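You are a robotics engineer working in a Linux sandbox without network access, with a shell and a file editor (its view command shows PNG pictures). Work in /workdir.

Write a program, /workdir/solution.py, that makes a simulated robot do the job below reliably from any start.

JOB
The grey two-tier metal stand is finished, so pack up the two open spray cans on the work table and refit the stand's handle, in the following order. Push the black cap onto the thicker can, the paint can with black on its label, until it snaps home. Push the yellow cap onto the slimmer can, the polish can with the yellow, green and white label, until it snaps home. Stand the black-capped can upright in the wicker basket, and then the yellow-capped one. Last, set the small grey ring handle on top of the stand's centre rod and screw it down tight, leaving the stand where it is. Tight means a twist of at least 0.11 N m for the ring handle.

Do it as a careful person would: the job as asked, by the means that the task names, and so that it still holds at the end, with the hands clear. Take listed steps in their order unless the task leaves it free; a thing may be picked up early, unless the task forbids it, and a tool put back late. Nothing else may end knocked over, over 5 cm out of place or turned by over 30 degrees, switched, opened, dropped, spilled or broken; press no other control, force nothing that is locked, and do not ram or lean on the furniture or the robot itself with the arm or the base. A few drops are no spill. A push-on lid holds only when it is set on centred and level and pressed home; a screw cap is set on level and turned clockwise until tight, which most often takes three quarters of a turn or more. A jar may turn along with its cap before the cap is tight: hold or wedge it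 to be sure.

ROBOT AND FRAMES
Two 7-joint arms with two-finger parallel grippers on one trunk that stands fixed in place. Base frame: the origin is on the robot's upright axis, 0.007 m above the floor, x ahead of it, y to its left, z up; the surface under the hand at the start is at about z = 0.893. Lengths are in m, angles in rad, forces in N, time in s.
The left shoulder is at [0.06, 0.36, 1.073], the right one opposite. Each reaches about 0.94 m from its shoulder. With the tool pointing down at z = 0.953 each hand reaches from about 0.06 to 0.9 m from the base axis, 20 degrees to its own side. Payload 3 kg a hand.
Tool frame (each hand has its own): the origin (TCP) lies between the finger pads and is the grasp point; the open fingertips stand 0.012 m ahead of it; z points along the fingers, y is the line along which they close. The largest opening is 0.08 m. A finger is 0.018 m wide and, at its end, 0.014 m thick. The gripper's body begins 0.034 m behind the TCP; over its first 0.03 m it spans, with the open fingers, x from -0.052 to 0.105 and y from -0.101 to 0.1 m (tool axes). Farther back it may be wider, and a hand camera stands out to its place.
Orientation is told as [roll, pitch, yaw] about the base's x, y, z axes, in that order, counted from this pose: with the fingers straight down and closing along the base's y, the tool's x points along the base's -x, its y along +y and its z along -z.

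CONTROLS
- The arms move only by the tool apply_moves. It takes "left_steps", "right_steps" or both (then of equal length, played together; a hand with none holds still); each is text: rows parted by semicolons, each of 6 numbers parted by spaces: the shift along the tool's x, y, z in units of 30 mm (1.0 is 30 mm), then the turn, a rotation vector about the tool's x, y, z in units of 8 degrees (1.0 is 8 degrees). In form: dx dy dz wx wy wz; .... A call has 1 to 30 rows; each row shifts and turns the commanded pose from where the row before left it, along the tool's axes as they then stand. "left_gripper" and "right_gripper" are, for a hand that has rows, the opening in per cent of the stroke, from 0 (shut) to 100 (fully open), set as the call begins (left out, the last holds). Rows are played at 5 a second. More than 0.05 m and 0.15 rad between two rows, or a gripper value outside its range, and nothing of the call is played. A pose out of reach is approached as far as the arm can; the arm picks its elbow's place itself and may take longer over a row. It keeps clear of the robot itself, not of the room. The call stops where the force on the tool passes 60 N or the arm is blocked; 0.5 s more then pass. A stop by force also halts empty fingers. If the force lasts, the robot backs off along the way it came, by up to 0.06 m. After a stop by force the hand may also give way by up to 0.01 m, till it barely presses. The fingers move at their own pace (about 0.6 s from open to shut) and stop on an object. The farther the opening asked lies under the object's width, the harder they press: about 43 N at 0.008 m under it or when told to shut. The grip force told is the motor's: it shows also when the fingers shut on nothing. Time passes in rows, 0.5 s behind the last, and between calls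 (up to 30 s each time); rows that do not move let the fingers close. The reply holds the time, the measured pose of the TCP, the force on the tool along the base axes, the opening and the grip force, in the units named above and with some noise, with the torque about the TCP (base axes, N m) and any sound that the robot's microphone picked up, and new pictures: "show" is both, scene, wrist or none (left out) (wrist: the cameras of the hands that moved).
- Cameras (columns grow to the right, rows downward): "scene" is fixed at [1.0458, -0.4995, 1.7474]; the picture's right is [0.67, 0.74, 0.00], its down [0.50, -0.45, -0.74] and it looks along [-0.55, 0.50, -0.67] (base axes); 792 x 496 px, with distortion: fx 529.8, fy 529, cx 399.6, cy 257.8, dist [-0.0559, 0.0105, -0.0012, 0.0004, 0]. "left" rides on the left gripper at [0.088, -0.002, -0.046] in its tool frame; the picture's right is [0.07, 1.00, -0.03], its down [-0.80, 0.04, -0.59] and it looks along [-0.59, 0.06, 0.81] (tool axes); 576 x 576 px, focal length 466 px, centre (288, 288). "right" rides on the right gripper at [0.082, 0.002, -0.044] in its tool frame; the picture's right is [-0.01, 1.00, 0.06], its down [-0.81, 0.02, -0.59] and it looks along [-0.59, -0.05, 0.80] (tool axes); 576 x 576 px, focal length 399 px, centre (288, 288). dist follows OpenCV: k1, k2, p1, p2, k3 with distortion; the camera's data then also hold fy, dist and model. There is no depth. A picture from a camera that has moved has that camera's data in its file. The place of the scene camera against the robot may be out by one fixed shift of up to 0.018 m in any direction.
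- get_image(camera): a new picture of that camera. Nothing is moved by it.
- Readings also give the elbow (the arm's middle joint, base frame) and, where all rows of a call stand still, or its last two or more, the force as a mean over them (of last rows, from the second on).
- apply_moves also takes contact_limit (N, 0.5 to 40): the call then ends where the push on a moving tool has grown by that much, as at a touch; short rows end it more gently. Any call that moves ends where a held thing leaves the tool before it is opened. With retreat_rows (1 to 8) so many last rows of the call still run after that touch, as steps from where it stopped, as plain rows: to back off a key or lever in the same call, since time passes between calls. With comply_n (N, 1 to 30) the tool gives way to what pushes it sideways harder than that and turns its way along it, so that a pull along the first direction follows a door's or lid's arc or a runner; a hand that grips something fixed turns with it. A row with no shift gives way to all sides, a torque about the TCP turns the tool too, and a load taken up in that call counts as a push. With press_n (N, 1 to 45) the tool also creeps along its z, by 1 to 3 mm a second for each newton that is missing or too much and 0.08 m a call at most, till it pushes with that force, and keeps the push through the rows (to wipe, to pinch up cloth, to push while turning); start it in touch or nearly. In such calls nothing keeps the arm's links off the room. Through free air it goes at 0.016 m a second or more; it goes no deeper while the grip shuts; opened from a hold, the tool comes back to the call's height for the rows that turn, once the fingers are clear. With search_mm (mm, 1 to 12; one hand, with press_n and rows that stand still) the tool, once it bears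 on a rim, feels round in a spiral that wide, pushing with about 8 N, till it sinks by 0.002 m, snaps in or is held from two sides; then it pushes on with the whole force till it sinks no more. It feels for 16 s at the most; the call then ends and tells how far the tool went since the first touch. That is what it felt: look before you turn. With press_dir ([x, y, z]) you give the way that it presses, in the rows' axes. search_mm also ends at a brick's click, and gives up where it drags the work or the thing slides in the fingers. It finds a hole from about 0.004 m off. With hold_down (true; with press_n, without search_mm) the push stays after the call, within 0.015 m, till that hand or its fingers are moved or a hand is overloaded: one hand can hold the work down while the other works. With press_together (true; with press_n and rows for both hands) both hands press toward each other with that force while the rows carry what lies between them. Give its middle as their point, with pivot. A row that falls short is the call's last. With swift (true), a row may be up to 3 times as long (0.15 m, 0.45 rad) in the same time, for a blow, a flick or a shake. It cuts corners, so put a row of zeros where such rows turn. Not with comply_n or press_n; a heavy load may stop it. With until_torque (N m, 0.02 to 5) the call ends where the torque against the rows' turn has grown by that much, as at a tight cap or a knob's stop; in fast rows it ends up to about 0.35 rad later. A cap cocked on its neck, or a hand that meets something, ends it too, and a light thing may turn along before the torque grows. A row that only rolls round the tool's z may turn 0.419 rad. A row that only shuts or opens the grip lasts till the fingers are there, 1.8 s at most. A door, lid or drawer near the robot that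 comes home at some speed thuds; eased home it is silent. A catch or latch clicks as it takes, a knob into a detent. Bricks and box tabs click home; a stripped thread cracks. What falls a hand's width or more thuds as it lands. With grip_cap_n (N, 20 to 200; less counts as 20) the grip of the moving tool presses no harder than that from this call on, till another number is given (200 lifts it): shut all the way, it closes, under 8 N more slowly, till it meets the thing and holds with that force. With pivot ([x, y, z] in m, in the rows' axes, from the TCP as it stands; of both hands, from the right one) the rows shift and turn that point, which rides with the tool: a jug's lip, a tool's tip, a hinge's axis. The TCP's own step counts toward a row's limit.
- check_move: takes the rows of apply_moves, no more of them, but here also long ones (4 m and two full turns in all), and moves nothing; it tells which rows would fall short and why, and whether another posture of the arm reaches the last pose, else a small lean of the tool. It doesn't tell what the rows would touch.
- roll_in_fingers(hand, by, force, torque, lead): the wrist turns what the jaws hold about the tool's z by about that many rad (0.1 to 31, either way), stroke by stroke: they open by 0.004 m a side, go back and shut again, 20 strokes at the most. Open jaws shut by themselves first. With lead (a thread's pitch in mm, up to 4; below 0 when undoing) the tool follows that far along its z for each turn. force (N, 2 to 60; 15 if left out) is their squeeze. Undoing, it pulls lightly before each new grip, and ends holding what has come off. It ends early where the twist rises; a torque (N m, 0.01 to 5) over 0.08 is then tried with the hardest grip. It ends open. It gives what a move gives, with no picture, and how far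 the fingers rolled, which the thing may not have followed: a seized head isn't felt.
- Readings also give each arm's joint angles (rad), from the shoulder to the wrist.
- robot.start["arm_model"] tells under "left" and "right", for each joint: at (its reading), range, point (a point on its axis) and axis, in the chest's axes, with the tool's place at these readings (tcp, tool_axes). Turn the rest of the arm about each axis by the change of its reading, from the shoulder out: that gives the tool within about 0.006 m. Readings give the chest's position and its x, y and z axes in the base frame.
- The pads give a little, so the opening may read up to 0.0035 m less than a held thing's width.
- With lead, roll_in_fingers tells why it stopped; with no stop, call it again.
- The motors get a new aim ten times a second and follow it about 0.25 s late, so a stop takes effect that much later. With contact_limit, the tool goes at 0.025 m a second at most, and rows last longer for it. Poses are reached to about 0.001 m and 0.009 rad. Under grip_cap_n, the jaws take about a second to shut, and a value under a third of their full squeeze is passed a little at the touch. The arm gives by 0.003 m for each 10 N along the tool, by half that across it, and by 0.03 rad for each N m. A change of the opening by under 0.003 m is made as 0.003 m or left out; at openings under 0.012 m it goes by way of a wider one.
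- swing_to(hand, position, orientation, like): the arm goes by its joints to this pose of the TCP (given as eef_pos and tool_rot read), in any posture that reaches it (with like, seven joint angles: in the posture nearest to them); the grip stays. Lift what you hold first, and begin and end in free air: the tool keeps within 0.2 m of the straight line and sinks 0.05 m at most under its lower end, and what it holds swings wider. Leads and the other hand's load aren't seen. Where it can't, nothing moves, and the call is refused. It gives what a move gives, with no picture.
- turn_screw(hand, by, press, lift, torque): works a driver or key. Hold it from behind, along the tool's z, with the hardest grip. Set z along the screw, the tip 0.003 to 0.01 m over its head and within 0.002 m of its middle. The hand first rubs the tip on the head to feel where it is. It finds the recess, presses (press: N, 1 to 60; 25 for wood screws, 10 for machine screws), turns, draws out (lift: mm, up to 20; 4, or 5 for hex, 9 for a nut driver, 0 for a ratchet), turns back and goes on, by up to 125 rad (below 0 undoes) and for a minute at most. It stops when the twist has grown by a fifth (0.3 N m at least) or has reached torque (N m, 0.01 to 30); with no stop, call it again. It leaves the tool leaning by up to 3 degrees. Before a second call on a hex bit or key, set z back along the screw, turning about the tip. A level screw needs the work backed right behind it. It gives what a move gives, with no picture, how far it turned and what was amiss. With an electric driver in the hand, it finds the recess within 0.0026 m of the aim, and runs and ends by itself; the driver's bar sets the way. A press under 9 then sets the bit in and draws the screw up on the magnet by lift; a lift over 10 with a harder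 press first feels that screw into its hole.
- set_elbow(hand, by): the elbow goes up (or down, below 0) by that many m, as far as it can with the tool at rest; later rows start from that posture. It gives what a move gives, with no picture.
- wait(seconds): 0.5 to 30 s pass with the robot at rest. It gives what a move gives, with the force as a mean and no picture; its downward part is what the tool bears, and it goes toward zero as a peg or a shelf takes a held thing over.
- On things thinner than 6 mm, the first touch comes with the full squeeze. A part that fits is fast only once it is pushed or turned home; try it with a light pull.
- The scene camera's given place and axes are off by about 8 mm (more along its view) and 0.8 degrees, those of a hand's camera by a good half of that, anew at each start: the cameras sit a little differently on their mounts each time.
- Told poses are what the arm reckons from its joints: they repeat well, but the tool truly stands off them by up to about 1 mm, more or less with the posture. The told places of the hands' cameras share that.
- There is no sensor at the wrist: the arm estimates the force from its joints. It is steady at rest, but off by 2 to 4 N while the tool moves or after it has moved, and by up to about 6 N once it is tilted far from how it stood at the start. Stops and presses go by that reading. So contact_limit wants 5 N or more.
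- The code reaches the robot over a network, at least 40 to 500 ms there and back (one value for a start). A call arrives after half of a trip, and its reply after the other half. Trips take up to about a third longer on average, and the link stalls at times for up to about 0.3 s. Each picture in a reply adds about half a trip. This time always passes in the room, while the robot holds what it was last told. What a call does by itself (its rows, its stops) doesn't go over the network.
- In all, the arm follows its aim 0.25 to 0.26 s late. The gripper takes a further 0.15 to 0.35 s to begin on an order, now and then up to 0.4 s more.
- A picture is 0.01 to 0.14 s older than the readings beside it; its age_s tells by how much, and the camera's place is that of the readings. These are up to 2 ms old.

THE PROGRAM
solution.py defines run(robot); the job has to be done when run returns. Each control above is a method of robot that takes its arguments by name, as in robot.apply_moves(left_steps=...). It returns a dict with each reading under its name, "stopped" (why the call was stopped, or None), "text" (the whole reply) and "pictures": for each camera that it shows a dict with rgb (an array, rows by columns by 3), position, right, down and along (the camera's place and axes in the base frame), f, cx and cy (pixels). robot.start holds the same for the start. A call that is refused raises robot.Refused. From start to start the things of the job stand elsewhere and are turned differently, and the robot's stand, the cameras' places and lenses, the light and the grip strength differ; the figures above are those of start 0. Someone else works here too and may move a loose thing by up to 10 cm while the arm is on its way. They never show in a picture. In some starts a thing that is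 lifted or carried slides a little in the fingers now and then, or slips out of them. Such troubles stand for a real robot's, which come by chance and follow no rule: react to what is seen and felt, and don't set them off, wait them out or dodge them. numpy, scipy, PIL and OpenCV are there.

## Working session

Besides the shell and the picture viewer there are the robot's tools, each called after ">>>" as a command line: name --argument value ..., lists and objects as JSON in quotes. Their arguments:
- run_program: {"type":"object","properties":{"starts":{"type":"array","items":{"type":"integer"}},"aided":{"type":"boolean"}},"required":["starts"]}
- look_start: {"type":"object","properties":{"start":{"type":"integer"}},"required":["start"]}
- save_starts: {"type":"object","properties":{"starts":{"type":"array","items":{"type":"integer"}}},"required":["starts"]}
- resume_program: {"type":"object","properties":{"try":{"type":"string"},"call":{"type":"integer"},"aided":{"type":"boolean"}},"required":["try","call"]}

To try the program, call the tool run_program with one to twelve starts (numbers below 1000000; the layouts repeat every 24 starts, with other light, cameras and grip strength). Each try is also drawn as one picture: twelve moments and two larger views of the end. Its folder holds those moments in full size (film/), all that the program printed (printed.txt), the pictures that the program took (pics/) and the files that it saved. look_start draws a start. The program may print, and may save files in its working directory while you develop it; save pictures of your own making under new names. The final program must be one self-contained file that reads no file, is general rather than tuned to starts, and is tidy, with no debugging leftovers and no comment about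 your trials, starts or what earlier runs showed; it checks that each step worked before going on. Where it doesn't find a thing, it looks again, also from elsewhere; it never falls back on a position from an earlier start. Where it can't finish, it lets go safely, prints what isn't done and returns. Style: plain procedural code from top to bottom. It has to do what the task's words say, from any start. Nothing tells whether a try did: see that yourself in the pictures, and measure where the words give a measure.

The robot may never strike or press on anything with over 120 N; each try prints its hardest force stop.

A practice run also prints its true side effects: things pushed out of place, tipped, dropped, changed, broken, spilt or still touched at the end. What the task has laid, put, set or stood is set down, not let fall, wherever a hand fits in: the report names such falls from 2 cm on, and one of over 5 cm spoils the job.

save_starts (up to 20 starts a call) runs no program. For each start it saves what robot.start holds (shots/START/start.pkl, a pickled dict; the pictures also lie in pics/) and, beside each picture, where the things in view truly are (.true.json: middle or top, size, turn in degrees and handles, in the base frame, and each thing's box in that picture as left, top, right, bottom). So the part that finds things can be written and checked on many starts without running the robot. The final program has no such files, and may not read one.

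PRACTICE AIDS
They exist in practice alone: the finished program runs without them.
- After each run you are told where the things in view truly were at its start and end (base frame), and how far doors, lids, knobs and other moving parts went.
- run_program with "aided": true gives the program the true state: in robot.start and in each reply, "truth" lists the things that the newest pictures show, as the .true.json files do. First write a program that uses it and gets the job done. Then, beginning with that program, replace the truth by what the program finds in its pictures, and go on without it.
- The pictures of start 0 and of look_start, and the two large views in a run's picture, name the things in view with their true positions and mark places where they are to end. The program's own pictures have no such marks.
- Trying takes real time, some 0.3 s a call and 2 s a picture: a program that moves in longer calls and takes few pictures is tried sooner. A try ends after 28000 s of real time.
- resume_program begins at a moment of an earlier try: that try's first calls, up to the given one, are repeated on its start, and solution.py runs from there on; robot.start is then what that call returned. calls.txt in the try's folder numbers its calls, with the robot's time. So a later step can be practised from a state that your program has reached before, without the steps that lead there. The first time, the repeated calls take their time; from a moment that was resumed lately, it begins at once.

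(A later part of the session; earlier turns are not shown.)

View /workdir/tmp/a.png

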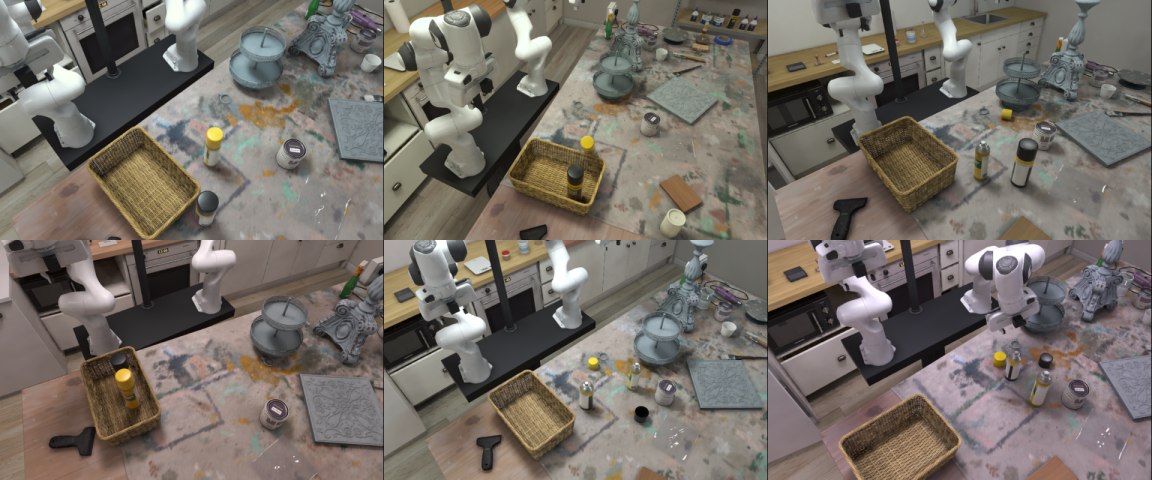

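```bash
cd /workdir && wc -l parts/*.py && cat parts/10_camera.py parts/20_shapes.py parts/25_room.py
```

```text
  240 parts/10_camera.py
  205 parts/20_shapes.py
  228 parts/25_room.py
  187 parts/30_find.py
  151 parts/40_move.py
  213 parts/50_look.py
  303 parts/60_handle.py
  166 parts/70_cans.py
  181 parts/80_ring.py
   57 parts/90_job.py
 1931 total
import itertools
import re

import cv2
import numpy as np
from scipy import ndimage
from scipy.optimize import least_squares
from scipy.spatial.transform import Rotation

HANDS = ("left", "right")
UP = np.array([0.0, 0.0, 1.0])
DOWNWARD = np.diag([-1.0, 1.0, -1.0])

# What the program has found out so far; "table" starts as the rough height that the job names.
WORLD = {"table": 0.9, "bare": None, "errors": {hand: np.zeros(13) for hand in HANDS}, "grey": {},
         "things": {}, "lost": {}}
# The robot, its last readings, its arm model, each camera's pose in its tool's frame, what each hand holds,
# the poses that a hand failed to get to, and the parts of the job that are done.
STATE = {"robot": None, "reading": None, "model": None, "mount": {}, "held": {}, "missed": [], "done": set()}


# ---------------------------------------------------------------- geometry

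def unit(vector):
    vector = np.asarray(vector, float)
    return vector / np.maximum(np.linalg.norm(vector, axis=-1, keepdims=True), 1e-12)


def turn(vector):
    """Rotation matrix of a rotation vector."""
    return cv2.Rodrigues(np.asarray(vector, float))[0]


def turn_between(start, end):
    """Rotation vector, in base axes, that takes one orientation to another."""
    return Rotation.from_matrix(end @ start.T).as_rotvec()


def frame(z, x):
    """Axes with the given z, and x as near to the given one as it can be."""
    z = unit(z)
    y = unit(np.cross(z, x))
    return np.column_stack([np.cross(y, z), y, z])


def heading(angle):
    return np.array([np.cos(angle), np.sin(angle), 0.0])


def bearing(vector):
    return np.arctan2(vector[1], vector[0])


def wrap(angle):
    return (angle + np.pi) % (2 * np.pi) - np.pi


# ---------------------------------------------------------------- arm model

def arm_chain(hand, joints):
    """Points on and directions of the seven joint axes, and the tool's pose, at these joint angles."""
    model, reading = STATE["model"][hand], STATE["reading"]
    axes, shift = np.array(reading["chest axes"]).T, np.array(reading["chest position"])
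    points, directions = [], []
    for point, axis, angle in zip(model["point"], model["axis"], joints - model["at"]):
        points.append(axes @ point + shift)
        directions.append(axes @ axis)
        axes = axes @ turn(axis * angle)
        shift = points[-1] - axes @ point
    return np.array(points), np.array(directions), axes @ model["tcp"] + shift, axes @ model["tool_axes"].T


def joint_error(chain, offsets, position):
    """Shift and turn that small offsets of the joints give to a place on the hand."""
    return offsets @ np.cross(chain[1], position - chain[0]), turn(offsets @ chain[1])


def read(hand, name):
    return np.array(STATE["reading"][hand + "_" + name])


def told_pose(hand):
    return read(hand, "eef_pos"), Rotation.from_euler("xyz", read(hand, "tool_rot")).as_matrix() @ DOWNWARD


def pose(hand):
    """The tool's position and axes, put right by the joint offsets that the cameras have shown."""
    position, axes = told_pose(hand)
    shift, twist = joint_error(arm_chain(hand, read(hand, "joint angles")), WORLD["errors"][hand][6:], position)
    return position + shift, twist @ axes


# ---------------------------------------------------------------- cameras

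def blur(image, width):
    return cv2.GaussianBlur(image.astype(np.float32), (0, 0), width)


def disc(radius):
    return cv2.getStructuringElement(cv2.MORPH_ELLIPSE, (2 * radius + 1,) * 2)


def wicker_hull(tones):
    """The convex hull of the largest patch that is rough and warm like wicker."""
    rough = blur(np.abs(tones[..., 0] - blur(tones[..., 0], 2)), 2)
    wicker = ((rough > 0.018) & (tones[..., 1] > 0.2) & (tones[..., 1] < 0.9)).astype(np.uint8)
    for operation, radius in ((cv2.MORPH_CLOSE, 3), (cv2.MORPH_OPEN, 2)):
        wicker = cv2.morphologyEx(wicker, operation, disc(radius))
    wicker = cv2.morphologyEx(ndimage.binary_fill_holes(wicker).astype(np.uint8), cv2.MORPH_OPEN, disc(18))
    patches = cv2.findContours(wicker, cv2.RETR_EXTERNAL, cv2.CHAIN_APPROX_SIMPLE)[0]
    hull = np.zeros_like(wicker)
    if patches:
        cv2.fillConvexPoly(hull, cv2.convexHull(max(patches, key=cv2.contourArea)), 1)
    return hull


def tones_of(hand, rgb):
    """Four images: brightness, warmth and greenness against the camera's usual grey, and where wicker shows."""
    red, green, blue = cv2.split(np.log(blur(rgb, 0.8) + 15))
    tones = np.dstack([(red + green + blue) / 3, blur(red - blue, 0.7), blur(green - (red + blue) / 2, 0.7)])
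    tones -= WORLD["grey"].setdefault(hand, np.percentile(tones[::8, ::8], 40, axis=(0, 1)))
    return np.dstack([tones, blur(wicker_hull(tones), 2)])


def make_view(hand, picture):
    """A hand camera's picture with the images that the finders work on."""
    return place_camera({
        "hand": hand, "rgb": picture["rgb"], "tones": tones_of(hand, picture["rgb"]), "f": picture["f"],
        "centre": np.array([picture["cx"], picture["cy"]]) - 0.5, "tool": told_pose(hand),
        "opening": read(hand, "width"), "chain": arm_chain(hand, read(hand, "joint angles")),
        "told": (np.array(picture["position"]), np.column_stack([picture[k] for k in ("right", "down", "along")]))})


def true_camera(view, errors):
    """The camera's pose, given the shift and turn on its mount and the offsets of the arm's joints."""
    position, axes = view["told"]
    shift, twist = joint_error(view["chain"], errors[6:], position)
    return position + axes @ errors[:3] + shift, twist @ axes @ turn(errors[3:6])


def place_camera(view):
    """Set the view's camera pose, and its mask "open" of the pixels that the fingers don't cover."""
    view["position"], view["axes"] = true_camera(view, WORLD["errors"][view["hand"]])
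    view["open"] = np.ones(view["rgb"].shape[:2], np.float32)
    for side in (-1, 1):
        finger = [(x, side * (view["opening"] / 2 + y), z) for x in (-0.011, 0.011)
                  for y, z in ((-0.001, 0.014), (0.017, 0.014), (-0.001, -0.03), (0.03, -0.03))]
        cover(view, view["tool"][0] + np.array(finger) @ view["tool"][1].T)
    return view


def cover(view, points):
    cv2.fillConvexPoly(view["open"], cv2.convexHull(np.round(project(view, points)).astype(np.int32)), 0.0)


def project(view, points):
    local = (points - view["position"]) @ view["axes"]
    pixels = view["f"] * local[..., :2] / np.maximum(local[..., 2:], 1e-4) + view["centre"]
    return np.clip(pixels, -5000, 5000)


def sample(image, pixels):
    """Image values at pixel positions of any shape; zero outside the picture."""
    grid = pixels.reshape(-1, pixels.shape[-2] if pixels.ndim > 1 else 1, 2).astype(np.float32)
    return cv2.remap(image, grid, None, cv2.INTER_LINEAR).reshape(pixels.shape[:-1] + image.shape[2:])


def level_grid(low, high, step, z):
    x, y = np.meshgrid(np.arange(low[0], high[0], step), np.arange(low[1], high[1], step))
    return np.dstack([x, y, np.full_like(x, z)])


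def table_texture(view, grid):
    """The view laid flat on the table, and how finely it resolves each place (0 where it does not see it)."""
    pixels = project(view, grid)
    flat = np.log(sample(blur(view["rgb"], 0.8), pixels) + 10)
    flat = cv2.GaussianBlur(flat, (0, 0), 1) - cv2.GaussianBlur(flat, (0, 0), 5)
    sight = view["position"] - grid
    distance = np.linalg.norm(sight, axis=2)
    steep = sight[..., 2] / distance
    seen = cv2.erode(((sample(view["open"], pixels) > 0.99) & (steep > 0.5)).astype(np.uint8), np.ones((33, 33)))
    return flat, seen * steep / distance


def match_table(views, search):
    """Pairs of views and of rays that meet at one spot of the table's pattern, with weights and the spots."""
    step, half = 0.002, 12
    grid = level_grid((0.25, -0.8), (1.25, 0.7), step, WORLD["table"])
    flats, fineness = zip(*[table_texture(view, grid) for view in views])
    fineness, wide, matches = np.array(fineness), half + search, []
    for row in range(wide, grid.shape[0] - wide, 18):
        for column in range(wide, grid.shape[1] - wide, 18):
            order = [k for k in np.argsort(-fineness[:, row, column]) if fineness[k, row, column] > 0]
            for k in order[1:]:
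                patch = flats[order[0]][row - half:row + half + 1, column - half:column + half + 1]
                area = flats[k][row - wide:row + wide + 1, column - wide:column + wide + 1]
                likeness = cv2.matchTemplate(area, patch, cv2.TM_CCOEFF_NORMED)
                _, peak, _, (u, v) = cv2.minMaxLoc(likeness)
                if peak < 0.8 or min(u, v) == 0 or max(u, v) == 2 * search:
                    continue
                near = likeness[v - 1:v + 2, u - 1:u + 2].astype(float)
                mixed = (near[0, 2] + near[2, 0] - near[0, 0] - near[2, 2]) / 4
                bend = np.array([[2 * peak - near[1, 0] - near[1, 2], mixed], [mixed, 2 * peak - near[0, 1] - near[2, 1]]])
                if np.linalg.eigvalsh(bend)[0] < 0.02:
                    continue
                shift = np.linalg.solve(bend, [near[1, 2] - near[1, 0], near[2, 1] - near[0, 1]]) / 2
                spot = grid[row, column] + np.append(shift + [u - search, v - search], 0) * step
                rays = [(point - views[j]["position"]) @ views[j]["axes"]
                        for j, point in ((order[0], grid[row, column]), (k, spot))]
                matches.append(((order[0], k), rays, np.linalg.cholesky(bend / 0.15).T, spot))
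    return [np.array(part) for part in zip(*matches)]


def table_misfit(guess, views, pairs, rays, weights):
    """How far apart matched rays meet the table (mm), followed by a pull of all errors toward zero."""
    errors = dict(zip(HANDS, guess[1:].reshape(2, 13)))
    positions, axes = map(np.array, zip(*[true_camera(view, errors[view["hand"]]) for view in views]))
    along = np.einsum("npij,npj->npi", axes[pairs], rays)
    spots = positions[pairs] + along * (guess[0] - positions[pairs][..., 2:]) / along[..., 2:]
    apart = np.einsum("nij,nj->ni", weights, spots[:, 0, :2] - spots[:, 1, :2])
    usual = np.tile([0.003, 0.003, 0.007] + [0.006] * 3 + [0.001] * 7, 2)
    return np.append(apart.ravel() / 0.001, np.repeat(guess[1:] / usual / 5, 25))


def calibrate(views):
    """Find the table's height and the errors of the cameras' told places from the table's pattern."""
    for search in (14, 5):
        matches = match_table(views, search)
        if not matches or len(matches[0]) < 60:
            return False
        guess = np.concatenate([[WORLD["table"]]] + [WORLD["errors"][hand] for hand in HANDS])
        best = least_squares(table_misfit, guess, loss="cauchy", x_scale=0.005, xtol=1e-4,
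                             args=(views, *matches[:3])).x
        WORLD["table"], WORLD["errors"] = best[0], dict(zip(HANDS, best[1:].reshape(2, 13)))
        for view in views:
            place_camera(view)
    WORLD["bare"] = matches[3]
    return True


# ---------------------------------------------------------------- shapes and their outlines

def lathe(profile, axes=None, core=(0, 0)):
    """A turned part, or with core one that runs round a rectangle of these half sides (mm).

    Profile rows run upward on the outside: radius and height in mm, then 1 for a visible crease.
    """
    profile = np.array(profile, float)
    radius, height = profile[:, 0] / 1000, profile[:, 1] / 1000
    return {"radius": radius, "height": height, "crease": profile[:, 2] > 0, "core": np.array(core) / 1000,
            "normal": unit(np.column_stack([np.diff(height), -np.diff(radius)])),
            "axes": np.eye(3) if axes is None else axes}


def arc(radius, height, bend, first, last):
    """Profile rows along a bend round the given middle; angles in degrees, with 0 pointing outward."""
    angles = np.radians(np.arange(first, last + 1, 22.5))
    return [(radius + bend * np.cos(angle), height + bend * np.sin(angle), 0) for angle in angles]


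def can_shape(colour, radius, top):
    body = [(0, 0, 0), (radius - 1, 0, 0), (radius, 3, 0), (radius, top - 34.6, 1)]
    dome = [(radius - 1.5, top - 32, 0), (0.77 * radius, top - 21, 0), (16.5, top - 15, 0)]
    valve = [(16, top - 12, 1), (7.8, top - 12, 0), (7.8, top - 2, 0), (7, top - 1, 0), (0, top - 1, 0)]
    return {"parts": [lathe(body + dome + valve)], "radius": radius / 1000 + 0.001, "height": top / 1000,
            "solid": [(radius + 1, 0, top - 32), (0.8 * radius, 0, top - 21), (17, 0, top - 12), (8, 0, top)],
            "colour": (colour, 0.008, 0.014), "grip": (top - 38) / 1000}


def cap_shape(colour, radius, top, foot=0):
    profile = [(0, 0, 0), (radius + 0.7, 0, 0)] + [(radius + 0.7, foot, 1)] * (foot > 0)
    return {"parts": [lathe(profile + arc(radius - 6, top - 6, 6, 0, 90) + [(0, top, 0)])],
            "radius": radius / 1000 + 0.001, "height": top / 1000, "solid": [(radius + 1, 0, top)],
            "colour": (colour, top / 1000 - 0.04, top / 1000), "grip": ((foot or top) - 12) / 1000}


def drum(radius, bottom, top):
    return lathe([(0, bottom, 0), (radius, bottom, 0), (radius, top, 1), (0, top, 0)])


RING_RADIUS, WIRE_RADIUS, HUB_END = 0.0245, 0.003, 0.0415
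HUB = [(0, 29, 0), (7.2, 29, 0), (8.2, 32, 0), (7.2, 41.3, 0), (0, 41.3, 0)]
BASKET_CORE = np.array([0.14, 0.0825])

# Each thing at scale 1: the parts that give its outline, its radius and height, the cylinders that it fills
# (radius, bottom and top in mm), a band of its telling colour, the height up to which it is best held, and the weights
# of the tones that its edges show in. A thing's position is the middle of its foot and its z runs along its
# axis; the ring's position is the middle of its loop and its x points to its hub.
SHAPES = {
    "black can": can_shape("black", 31.8, 179),
    "yellow can": can_shape("yellow", 27.8, 198),
    "black cap": cap_shape("black", 31.6, 52),
    "yellow cap": cap_shape("yellow", 27.7, 53),
    "black capped can": cap_shape("black", 31.6, 201, foot=149),
    "yellow capped can": cap_shape("yellow", 27.7, 220, foot=167),
    "tin": {"parts": [drum(43, 0, 95)], "radius": 0.0435, "height": 0.098, "solid": [(44, 0, 98)]},
    "stand": {"parts": [drum(94.8, 203, 240), drum(4.5, 208, 300)], "radius": 0.121, "height": 0.3,
              "solid": [(76, 0, 62), (121, 58, 105), (96, 200, 243), (6, 0, 300)]},
    "ring": {"parts": [lathe(arc(24.5, 0, 2.9, -90, 292.5)), lathe(HUB, frame([1, 0, 0], UP))],
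             "radius": HUB_END, "height": 0.012, "solid": [(40, -4, 7)], "tones": (0.5, 4, 2, 0)},
    "basket": {"parts": [lathe([(42, 0, 0)] + arc(33, 123, 7, 0, 90) + [(0, 130, 0)],
                               core=1000 * BASKET_CORE)], "radius": 0.2, "height": 0.13, "tones": (0, 0, 0, 1)},
}


def make_thing(name, position, axes=None, scale=1.0):
< truncated lines 319-395 >
... axis=1)
    edge = ndimage.gaussian_filter1d(edge, 1.0, axis=1)
    peaks = (edge >= np.roll(edge, 1, axis=1)) & (edge >= np.roll(edge, -1, axis=1)) & (np.abs(steps) <= reach)
    worth = peaks * np.clip(edge, 0, 0.15) * np.exp(-(steps / reach) ** 2)
    rows, best = np.arange(len(pixels)), np.clip(worth.argmax(axis=1), 1, len(steps) - 2)
    low, top, high = (edge[rows, best + k] for k in (-1, 0, 1))
    fine = np.clip(0.25 * (high - low) / np.maximum(2 * top - low - high, 1e-6), -0.25, 0.25)
    return steps[best] + fine, edge_strength(top * peaks[rows, best])


# The entries of a change (see changed) that a fit may vary.
SLIDE, RISE, TILT, SWING, SPIN, SIZE, SIDES = (0, 1), (2,), (3, 4), (4,), (5,), (6,), (7, 8)


def changed(thing, change):
    """The thing shifted (0-2), turned about the base's axes (3-5), scaled (6) and stretched sideways (7, 8)."""
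    return dict(thing, position=thing["position"] + change[:3], axes=turn(change[3:6]) @ thing["axes"],
                scale=thing["scale"] * (1 + change[6]) * (1 + np.append(change[7:], 0)))


def fit_outline(thing, views, free, reaches=(0.008, 0.006, 0.004, 0.003, 0.002)):
    """Move a thing till its outline lies on the pictures' edges, looking for them within each reach in turn.

    The result's "support" holds, for each view that shows it, the share of its outline that found an edge.
    """
    nudges = np.eye(9)[list(free)] * [1, 1, 1, 20, 20, 20, 10, 10, 10] * 0.001
    for reach in reaches:
        slopes, gaps, weights, support = [], [], [], []
        for view in views:
            points, pixels, normals, share = outline(thing, view)
            if share < 0.25:
                continue
            fineness = view["f"] / max(np.linalg.norm(to_base(thing, points.mean(axis=0)) - view["position"]), 0.05)
            gap, strength = nearest_edges(view, tone_weights(thing), pixels, normals, max(2.0, reach * fineness))
            close = max(0.9, 0.4 * reaches[-1] * fineness)
            support.append(np.mean(strength * (np.abs(gap) < 1.3 * close)))
            slopes.append(np.column_stack([np.sum((project(view, to_base(changed(thing, nudge), points)) - pixels)
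                                                  * normals, axis=1) for nudge in nudges]) / close)
            gaps.append(gap / close)
            weights.append(strength)
        if not support:
            return dict(thing, support=np.zeros(0))
        slope, gap, weight = np.vstack(slopes), np.concatenate(gaps), np.concatenate(weights)
        step = np.zeros(len(nudges))
        for width in (8.0, 4.0, 2.0, 1.0, 0.7, 0.7):
            trust = slope.T * weight / (1 + ((gap - slope @ step) / width) ** 2)
            step = np.linalg.solve(trust @ slope + 0.2 * np.eye(len(step)), trust @ gap)
        thing = dict(changed(thing, step @ nudges), support=np.array(support))
    return thing


def backing(thing, count=3):
    """Mean support in the best few views; a missing view counts as none."""
    return np.sort(thing["support"])[::-1][:count].sum() / count


def fit_best(guesses, views, free, reaches):
    """The best fit from among the few guesses that lie nearest to edges as they are."""
    rated = [fit_outline(guess, views, free[:1], reaches[:1])["support"].sum() for guess in guesses]
    fits = [fit_outline(guesses[k], views, free, reaches) for k in sorted({0, *np.argsort(rated)[-4:]})]
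    return max(fits, key=lambda thing: thing["support"].sum() + 0.03 * (thing is fits[0]))


# ---------------------------------------------------------------- room and reach

LEVEL_TURN = 1.8


def other_hand(hand):
    return HANDS[hand == "left"]


def all_but(*names):
    return [thing for name, thing in WORLD["things"].items() if name not in names]


def near_edge():
    """The x from which on the table is surely there."""
    return np.percentile(WORLD["bare"][:, 0], 3)


def outside(one, other):
    """Distance to a box, from how far a point lies beyond two of its sides; below zero inside it."""
    return np.hypot(np.maximum(one, 0), np.maximum(other, 0)) + np.minimum(np.maximum(one, other), 0)


def distance_to(thing, points):
    """How far points lie outside a thing; below zero inside it."""
    x, y, z = np.moveaxis((points - thing["position"]) @ thing["axes"] / thing["scale"], -1, 0)
    if thing["name"] == "basket":
        out, level = outside(np.abs(x) - BASKET_CORE[0], np.abs(y) - BASKET_CORE[1]), np.clip(z, 0.0, 0.123)
        return np.minimum(np.hypot(out - 0.013 - 0.16 * level, z - level) - 0.008, outside(out - 0.015, z - 0.008))
    out = np.hypot(x, y)
    return np.min([outside(out - radius, np.maximum(bottom - z, z - top))
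                   for radius, bottom, top in np.array(SHAPES[thing["name"]]["solid"]) / 1000], axis=0)


def block(low, high, counts, radius=0.0):
    """Balls (x, y, z, radius) on a lattice from one corner to the other."""
    steps = [np.linspace(a, b, count) for a, b, count in zip(low, high, counts)]
    return np.stack(np.meshgrid(*steps, [radius]), axis=-1).reshape(-1, 4)


PALM = block((-0.021, -0.05, -0.034), (0.021, 0.05, -0.034), (7, 15, 1))
HAND_BODY = np.vstack([block((-0.016, -0.093, -0.085), (0.016, 0.093, -0.043), (3, 13, 3), 0.009),
                       [(-0.04, 0, -0.055, 0.02), (0.05, 0, -0.07, 0.018), (0.09, 0, -0.055, 0.023)],
                       block((0, -0.068, -0.12), (0, 0.068, -0.12), (1, 2, 1), 0.027),
                       block((0, 0, -0.245), (0, 0, -0.12), (1, 1, 6), 0.047)])


def hand_balls(opening):
    """The hand and wrist as balls in the tool's frame."""
    inner = opening / 2
    finger = np.vstack([block((-0.009, inner, 0.0), (0.009, inner + 0.014, 0.012), (2, 2, 2)),
                        block((-0.01, inner, -0.03), (0.01, inner + 0.026, -0.015), (2, 3, 2))])
    return np.vstack([finger, finger * [1, -1, 1, 1], HAND_BODY])


def thing_balls(thing):
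    """Points on a thing's outside, as balls without size."""
    rings = [heading(angle) * radius + UP * height
             for radius, bottom, top in np.array(SHAPES[thing["name"]]["solid"][:1]) / 1000
             for height in np.linspace(bottom, top, 2 + int((top - bottom) / 0.025))
             for angle in np.arange(0, 6.2, np.pi / 6)]
    return np.column_stack([to_base(thing, np.array(rings)), np.zeros(len(rings))])


def shoulder(hand):
    reading = STATE["reading"]
    return np.array(reading["chest position"]) + STATE["model"][hand]["point"][0] @ np.array(reading["chest axes"])


def lean_and_spin(hand, position, axes):
    """An orientation as a lean away from straight down and a spin about the upright that the wrist can take."""
    lean = unit(np.cross(-UP, axes[:, 2])) * np.arccos(np.clip(-axes[2, 2], -1, 1))
    middle = bearing(position - 0.2 * axes[:, 2] - shoulder(hand)) + wrist_middle(hand)
    return lean, middle + wrap(bearing(-turn(-lean) @ axes[:, 0]) - middle)


def wrist_middle(hand):
    model = STATE["model"][hand]
    return np.sign(model["axis"][6, 2]) * model["range"][6].mean()


def oriented(lean, spin):
    return turn(lean) @ turn(UP * spin) @ DOWNWARD


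def dot(a, b):
    return np.sum(a * b, axis=-1, keepdims=True)


def angle_about(axis, start, end):
    return np.arctan2(dot(np.cross(start, end), axis), dot(start, end))[..., 0]


def arm_shape(hand, poses):
    """The arm with its elbow up, for each pose of the tool.

    Gives its links as balls, the twist, bend and spin of its wrist, and how far (m) it stays within its reach.
    The balls are larger where the wrist is nearly straight, since its place is less sure there.
    """
    upper, lower, start = 0.3266, 0.3928, shoulder(hand)
    positions, axes = map(np.array, zip(*poses))
    along = axes[..., 2]
    back = positions - 0.207 * along
    outward = unit((back - start) * [1, 1, 0])
    crank = usual = outward - (along - UP) * dot(outward, along) / (1.000001 - along[:, 2:])
    for _ in range(3):
        wrist = back - 0.088 * crank
        span, line = np.linalg.norm(wrist - start, axis=1, keepdims=True), unit(wrist - start)
        over = unit(UP - line * line[:, 2:])
        dip = np.arccos(np.clip((span ** 2 + lower ** 2 - upper ** 2) / (2 * span * lower), -1, 1))
        forearm = line * np.cos(dip + 0.212) - over * np.sin(dip + 0.212)
        across = forearm - dot(forearm, along) * along
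        crank = unit(across + usual * np.maximum(0.7 - np.sqrt(dot(across, across)), 0))
    elbow = wrist - lower * (line * np.cos(dip) - over * np.sin(dip))
    sideways, hinge = np.cross(over, line), np.cross(crank, along)
    twist, bend = angle_about(forearm, sideways, hinge), angle_about(hinge, forearm, along)
    spin = wrap(angle_about(-along, crank, -axes[..., 0]) - wrist_middle(hand))
    spare = np.min([0.718 - span[:, 0], span[:, 0] - 0.26, dot(wrist - start, outward)[:, 0] - 0.12,
                    (2.4 - abs(twist)) / 10, (1.6 - abs(bend - 1.3)) / 10, (2.7 - abs(spin)) / 10], axis=0)
    middles = [elbow - 0.05 * sideways, elbow + 0.05 * sideways, wrist + 0.04 * crank]
    middles += [wrist - np.sign(start[1]) * inward * hinge - behind * forearm for inward, behind in
                ((0, 0), (0.045, 0), (0.088, 0), (0.078, 0.07), (0.058, 0.14), (0.01, 0.2), (0, 0.26), (0, 0.32))]
    radii = np.outer(0.058 + 0.12 * np.maximum(0.75 - bend, 0), np.ones(len(middles)))
    return np.dstack([np.stack(middles, axis=1), radii]), (twist, bend, spin), spare


def effort(hand, poses):
    """How awkward each pose is for the arm, how far the hand has to spin for it, and how like a missed one it is."""
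    _, (twist, bend, spin), spare = arm_shape(hand, [*poses, pose(hand)])
    lean = np.arccos(np.clip([-axes[2, 2] for _, axes in poses], -1, 1))
    strain = 0.25 * abs(twist) + np.maximum(abs(bend - 1.6) - 0.7, 0) + 0.03 * spin ** 2
    missed = [sum(side == hand and np.linalg.norm(at[0] - position) < 0.1 and np.sum(at[1] * axes) > 2.75
                  for side, at in STATE["missed"]) for position, axes in poses]
    return 0.25 * lean + missed + (strain + 0.05 * abs(spin - spin[-1]) + 15 * np.maximum(0.035 - spare, 0))[:-1]


def placed(balls, poses):
    """Balls in the tool's frame as they lie in the base frame, for each pose of the tool."""
    positions, axes = map(np.array, zip(*poses))
    return np.dstack([positions[:, None] + balls[:, :3] @ axes.transpose(0, 2, 1),
                      np.tile(balls[:, 3], (len(poses), 1))])


def arm_balls(hand):
    """A hand and its arm as they stand, as balls in the base frame."""
    at = [pose(hand)]
    return np.hstack([placed(hand_balls(read(hand, "width")), at), arm_shape(hand, at)[0]])[0]


def margins(hand, poses, balls, things, other_arm=True):
    """For each pose of a hand, the gap between it and all around it, and its spare reach.

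    balls are the hand and its load in the tool's frame. Fingertips and loads may come down to the table.
    The table beyond the stand is taken to be full of tall things.
    """
    arms, _, spare = arm_shape(hand, poses)
    both = np.hstack([placed(balls, poses), arms])
    points, radii = both[..., :3], both[..., 3]
    above = points[..., 2] - WORLD["table"]
    gaps = [np.where(radii > 0, above, 0.03 + 8 * above)] + [distance_to(thing, points) for thing in things]
    if "stand" in WORLD["things"]:
        beyond = max(0.6, WORLD["things"]["stand"]["position"][1] + 0.16)
        gaps.append(np.maximum(np.maximum(beyond - points[..., 1], 0.3 - points[..., 0]), above - 0.55))
    gap = (np.min(gaps, axis=0) - radii).min(axis=1)
    if other_arm:
        few, arm = both[:, ::-2], arm_balls(other_hand(hand))[::-2]
        apart = np.linalg.norm(few[:, :, None, :3] - arm[:, :3], axis=-1) - few[:, :, None, 3] - arm[:, 3]
        gap = np.minimum(gap, apart.min(axis=(1, 2)) - 0.02)
    return gap, spare


def between(hand, start, end, step, sweep):
    """Poses on the straight way from start to end, with the end but not the start.

    Where the two differ mainly by a turn about the upright, the tool's lean turns along, so that a load stays level.
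    """
    (lean, spin), (end_lean, end_spin) = lean_and_spin(hand, *start), lean_and_spin(hand, *end)
    along = UP * (end_spin - spin)
    along *= abs(end_spin - spin) < LEVEL_TURN and np.linalg.norm(end_lean - turn(along) @ lean) < 0.25
    change = turn(-along) @ end_lean - lean
    angle = np.linalg.norm(change) + abs(end_spin - spin)
    count = int(np.ceil(max(1.0, np.linalg.norm(end[0] - start[0]) / step, angle / sweep)))
    return [(start[0] + k * (end[0] - start[0]),
             oriented(turn(k * along) @ (lean + k * change), spin + k * (end_spin - spin)))
            for k in np.arange(1, count + 1) / count]


def detours(start, end):
    """Pairs of places by which to go from start to end."""
    top = max(start[2], end[2])
    ways = [(start, end)] + [(start + UP * (level - start[2]), end + UP * (level - end[2]))
                             for level in top + np.arange(0, 0.42, 0.025)]
    chance = np.random.default_rng(0)
    for size in np.linspace(0.03, 0.22, 260):
        first, last = (place + size * (chance.normal(size=3) * [1, 1, 0] + UP * chance.uniform(0, 1.6))
                       for place in (start, end))
        ways.append([(first, last), (first, first), (last, last), (first, end + (first - end) * UP)][len(ways) % 4])
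    return ways


def route_cost(hand, places, room, wanted):
    """Short, low and roomy ways are cheap. For a load it counts more to stay low and well over the table."""
    cost = np.linalg.norm(np.diff(places, axis=0) * [1, 1, 2], axis=1).sum() + 0.6 * (room < 0.02)
    if hand not in STATE["held"]:
        return cost + 30 * (wanted - room)
    overhang = min(places[0][0], places[-1][0], near_edge() + 0.12) - min(place[0] for place in places)
    return cost + 7 * (wanted - room) + 10 * max(overhang, 0)


def route(hand, start, end, balls, wanted):
    """Poses that lead a hand from start to end, if it can be with the room that is wanted; None if there are none."""
    (first_gap, last_gap), spare = margins(hand, [start, end], balls, all_but())
    ways = itertools.product(detours(start[0], end[0]), (wanted, 0.027, 0.012))
    for (first, last), room in sorted(ways, key=lambda way: route_cost(hand, [start[0], *way[0], end[0]], way[1], wanted)):
        stops = [start, (first, start[1]), (last, end[1]), end]
        for leg in (1, 0, 2):
            poses = between(hand, stops[leg], stops[leg + 1], 0.025, 0.25)
            gaps, spares = margins(hand, poses, balls, all_but())
            gone, left = (np.array([np.linalg.norm(at[0] - tip[0]) for at in poses]) for tip in (start, end))
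            needed = np.minimum(room, np.minimum(first_gap + 5 * room * gone, last_gap + 5 * room * left) - 0.006)
            needed = np.maximum(needed, min(first_gap, last_gap, 0.006) - 0.001)
            if np.any(gaps < needed) or spares.min() < min(0.0, spare.min()) - 0.002:
                break
        else:
            return stops[1:]
    return None
```

```bash
cd /workdir && cat parts/30_find.py
```

```text
# ---------------------------------------------------------------- finding things

WORK_AREA = np.array([[0.28, -0.85], [1.15, 0.6]])


def edge_maps(view, weights, slack):
    """For eight directions, how well each pixel lies within slack pixels of an edge that stands out."""
    tones = view["tones"] * weights
    dx, dy = (cv2.Sobel(tones, cv2.CV_32F, k, 1 - k, scale=0.125) for k in (1, 0))
    xx, xy, yy = (np.einsum("ijk,ijk->ij", a, b) for a, b in ((dx, dx), (dx, dy), (dy, dy)))
    slopes = [np.sqrt(np.abs(xx * c * c + 2 * xy * c * s + yy * s * s))
              for c, s, _ in (heading(k * np.pi / 8).tolist() for k in range(8))]
    maps = [cv2.dilate(edge_strength(blur(slopes[k] - slopes[k - 4], 0.8)), disc(slack)) for k in range(8)]
    clutter = cv2.blur(sum(maps) / 8, (31, 31))
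    return [(strength - clutter) * view["open"] for strength in maps]


def tile_scores(guess, view, maps, tile):
    """How well the guess's outline meets the view's edges at each spot of a small tile of the table."""
    middle = tile.mean(axis=(0, 1))
    placed = dict(guess, position=guess["position"] + middle)
    points, _, normals = whole_outline(placed, view)
    some = np.linspace(0, len(points) - 1, 56).astype(int)
    facing = np.round(np.arctan2(normals[some, 1], normals[some, 0]) * 8 / np.pi).astype(int) % 8
    local = ((to_base(placed, points[some]) - view["position"]) @ view["axes"]).astype(np.float32)
    local = local[:, None, None] + ((tile - middle) @ view["axes"]).astype(np.float32)
    pixels = local[..., :2] * (view["f"] / np.maximum(local[..., 2:], 0.02)) + view["centre"].astype(np.float32)
    return sum(sample(maps[k], pixels[facing == k]).sum(axis=0) for k in np.unique(facing)) / len(some)


def floor_rise(points):
    """How far the basket's floor lies above the table at these points; zero outside the basket."""
    basket = WORLD["things"].get("basket")
    if not basket:
        return 0 * points[..., 0]
    floor, normal = to_base(basket, UP * 0.008), basket["axes"][:, 2]
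    offsets = (points - floor) * [1, 1, 0]
    inside = np.all(np.abs(offsets @ basket["axes"] / basket["scale"])[..., :2] < BASKET_CORE + 0.03, axis=-1)
    return inside * np.maximum(floor[2] - offsets @ normal / normal[2] - WORLD["table"], 0.004)


def scan(guesses, views, areas, count, step):
    """Slide the guesses over areas of the table; for each area, the few places where one meets the most edges."""
    grids = [level_grid(area[0], area[1], step, 0.0) for area in areas]
    grids = [grid + floor_rise(grid)[..., None] * UP for grid in grids]
    scores = [np.zeros((len(guesses), len(views)) + grid.shape[:2], np.float32) for grid in grids]
    middle = middle_of(guesses[0]) * UP
    for v, view in enumerate(views):
        maps = None
        for grid, score in zip(grids, scores):
            for row, column in np.ndindex(*(-(-side // 30) for side in grid.shape[:2])):
                cells = np.s_[30 * row:30 * row + 30, 30 * column:30 * column + 30]
                if not sample(view["open"], project(view, grid[cells][::3, ::3] + middle)).any():
                    continue
                if maps is None:
                    slack = 0.6 * step * view["f"] / max((view["position"] - middle)[2], 0.15)
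                    maps = edge_maps(view, tone_weights(guesses[0]), int(max(slack, 1)))
                for g, guess in enumerate(guesses):
                    score[g, v][cells] = tile_scores(guess, view, maps, grid[cells])
    found = []
    for grid, score in zip(grids, scores):
        score = np.sort(score, axis=1)[:, -4:].mean(axis=1)
        best = score.max(axis=0)
        peaks = np.argwhere((best == ndimage.maximum_filter(best, 11)) & (best > 0.02))
        for row, column in sorted(peaks, key=lambda cell: -best[tuple(cell)])[:count]:
            guess = guesses[score[:, row, column].argmax()]
            found.append(dict(guess, position=guess["position"] + grid[row, column]))
    return found


def around(position, distance):
    return position[:2] + np.array([[-distance], [distance]])


def colour_share(thing, views):
    """How much of the thing's telling band has its colour, in the views that show it best."""
    if "colour" not in SHAPES[thing["name"]]:
        return 1.0
    colour, low, high = SHAPES[thing["name"]]["colour"]
    shares = [0.0]
    for view in views:
        towards = bearing((view["position"] - thing["position"]) @ thing["axes"])
        band = [heading(towards + angle) * (SHAPES[thing["name"]]["radius"] - 0.001) + UP * height
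                for angle in np.linspace(-1, 1, 7) for height in np.linspace(low, high, 4)]
        pixels = project(view, to_base(thing, np.array(band)))
        (bright, warm, green, _), seen = sample(view["tones"], pixels).T, sample(view["open"], pixels) > 0.99
        right = (warm > 0.45) & (green > 0.17) if colour == "yellow" else (bright < -0.35) & (warm < np.minimum(-0.57 * bright, 0.4))
        if seen.mean() > 0.3:
            shares.append(right[seen].mean())
    return np.mean(sorted(shares)[-((len(shares) + 2) // 3):])


def merit(thing, views):
    """How surely a fitted thing is what it is taken for, from 0 to 1."""
    edges, likely_size = backing(thing, min(3, (len(views) + 1) // 2)), np.all(np.abs(thing["scale"] - 1) < 0.16)
    return edges * min(1.0, 0.2 + 1.2 * colour_share(thing, views)) * likely_size


def flat_ring(place, direction):
    """The ring as it lies on the table, its thick hub raising that side a little."""
    hub = unit(heading(direction) + 0.087 * UP)
    return make_thing("ring", [place[0], place[1], WORLD["table"] + 0.0055], frame(UP - hub[2] * hub, hub))


def toppled(thing, place, lean, direction):
    """A can or cap on the table with its middle over a place, leaning by an angle toward a direction."""
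    axes, half = turn(UP * direction) @ turn([0, lean, 0]), size_of(thing, "height") / 2
    height = WORLD["table"] + half * abs(np.cos(lean)) + size_of(thing, "radius") * np.sin(lean)
    return dict(thing, position=np.append(place[:2], height) - half * axes[:, 2], axes=axes)


def flipped(thing):
    return dict(thing, position=2 * middle_of(thing) - thing["position"], axes=thing["axes"] * [1, -1, -1])


def best_first(candidates, views):
    rated = [dict(thing, merit=merit(thing, views)) for thing in candidates if has_room(thing)]
    return sorted(rated, key=lambda thing: -thing["merit"])


def find_standing(name, views, area=WORK_AREA, scale=None):
    """Candidates for a thing in its usual way of standing or lying, best first."""
    guess = make_thing(name, UP * WORLD["table"], scale=1.0 if scale is None else scale)
    guesses, variants, free = [guess], [guess], SLIDE
    if name == "ring":
        variants, free = [flat_ring((0, 0), angle) for angle in np.arange(0, 6.2, 0.13)], SLIDE + SPIN
        guesses = variants[:1]
    elif scale is None:
        variants, free = [dict(guess, scale=size * np.ones(3)) for size in np.arange(0.9, 1.11, 0.02)], SLIDE + SIZE
    elif "can" in name and "basket" in WORLD["things"]:
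        guesses = variants = [guess, dict(guess, axes=WORLD["things"]["basket"]["axes"])]
    places = [around(rough["position"], 0.015) for rough in scan(guesses, views, [area], 5, 0.004)]
    return best_first([fit_outline(fine, views, free + RISE + TILT) if floor_rise(fine["position"]) else
                       fit_outline(fine, views, free, (0.003, 0.003, 0.002, 0.002))
                       for fine in scan(variants, views, places, 1, 0.0015)], views)


def find_fallen(thing, views, area):
    """Candidates for a can or cap that lies on its side, or a cap that stands on its head, best first."""
    height = size_of(thing, "height")
    guesses = [toppled(thing, (0, 0), np.pi / 2, angle) for angle in np.arange(0, np.pi, min(0.2, 0.016 / height))]
    if thing["name"].endswith("cap"):
        guesses.append(toppled(thing, (0, 0), np.pi, 0.0))
    found = []
    for rough in scan(guesses, views, [area], 5, 0.005):
        rough = fit_outline(rough, views, SLIDE + SPIN, (0.008, 0.006, 0.004))
        shifts = np.outer(sorted(np.arange(-0.25, 0.25, 0.005 / height), key=abs), height * rough["axes"][:, 2] * [1, 1, 0])
        found += [fit_best([dict(way, position=way["position"] + shift) for shift in shifts], views, SLIDE + SPIN,
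                           (0.005, 0.003, 0.002, 0.002)) for way in (rough, flipped(rough))]
    return best_first(found, views)


def has_room(thing):
    """Whether a candidate stands clear of the things that are known to be there."""
    return all(distance_to(other, middle_of(thing)) > 0.005 for other in all_but(thing["name"]))


def find_basket(views):
    """The basket with its size and tilt, from where the views agree on wicker; None if they show none."""
    step = 0.005
    grid = level_grid((0.2, -1.0), (1.2, 0.4), step, WORLD["table"] + 0.11)
    pixels = [project(view, grid) for view in views]
    seen = np.array([sample(view["open"], spots) for view, spots in zip(views, pixels)])
    wicker = np.array([sample(view["tones"], spots)[..., 3] for view, spots in zip(views, pixels)])
    labels, count = ndimage.label((wicker * seen).sum(axis=0) > 0.6 * seen.sum(axis=0) + 0.2)
    if not count:
        return None
    cells = grid[labels == 1 + np.argmax(np.bincount(labels.ravel())[1:])][:, :2]
    middle, sides, degrees = cv2.minAreaRect(cells.astype(np.float32))
    if min(sides) < 0.12:
        return None
    along = np.radians(degrees) + np.pi / 2 * (sides[1] > sides[0])
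    size = [np.clip(max(sides) / 0.36, 0.9, 1.1), np.clip(min(sides) / 0.245, 0.9, 1.1), 1.0]
    return fit_basket(make_thing("basket", [*middle, WORLD["table"]], frame(UP, heading(along)), size), views, SIDES)


def fit_basket(basket, views, sides):
    """Fit the basket's rim; its depth then follows from its lowest corner resting on the table."""
    basket = fit_outline(basket, views, SLIDE + SPIN + sides, (0.05, 0.04, 0.03))
    basket = fit_outline(basket, views, SLIDE + RISE + TILT + SPIN + sides, (0.03, 0.025, 0.02, 0.015, 0.01, 0.008))
    normal, rim = basket["axes"][:, 2], to_base(basket, UP * SHAPES["basket"]["height"])
    foot = WORLD["table"] + np.abs(basket["axes"][2, :2]) @ (BASKET_CORE + 0.01)
    depth = (rim[2] - foot) / normal[2]
    return dict(basket, position=rim - depth * normal, merit=backing(basket, (len(views) + 3) // 4),
                scale=np.append(basket["scale"][:2], depth / SHAPES["basket"]["height"]))
```

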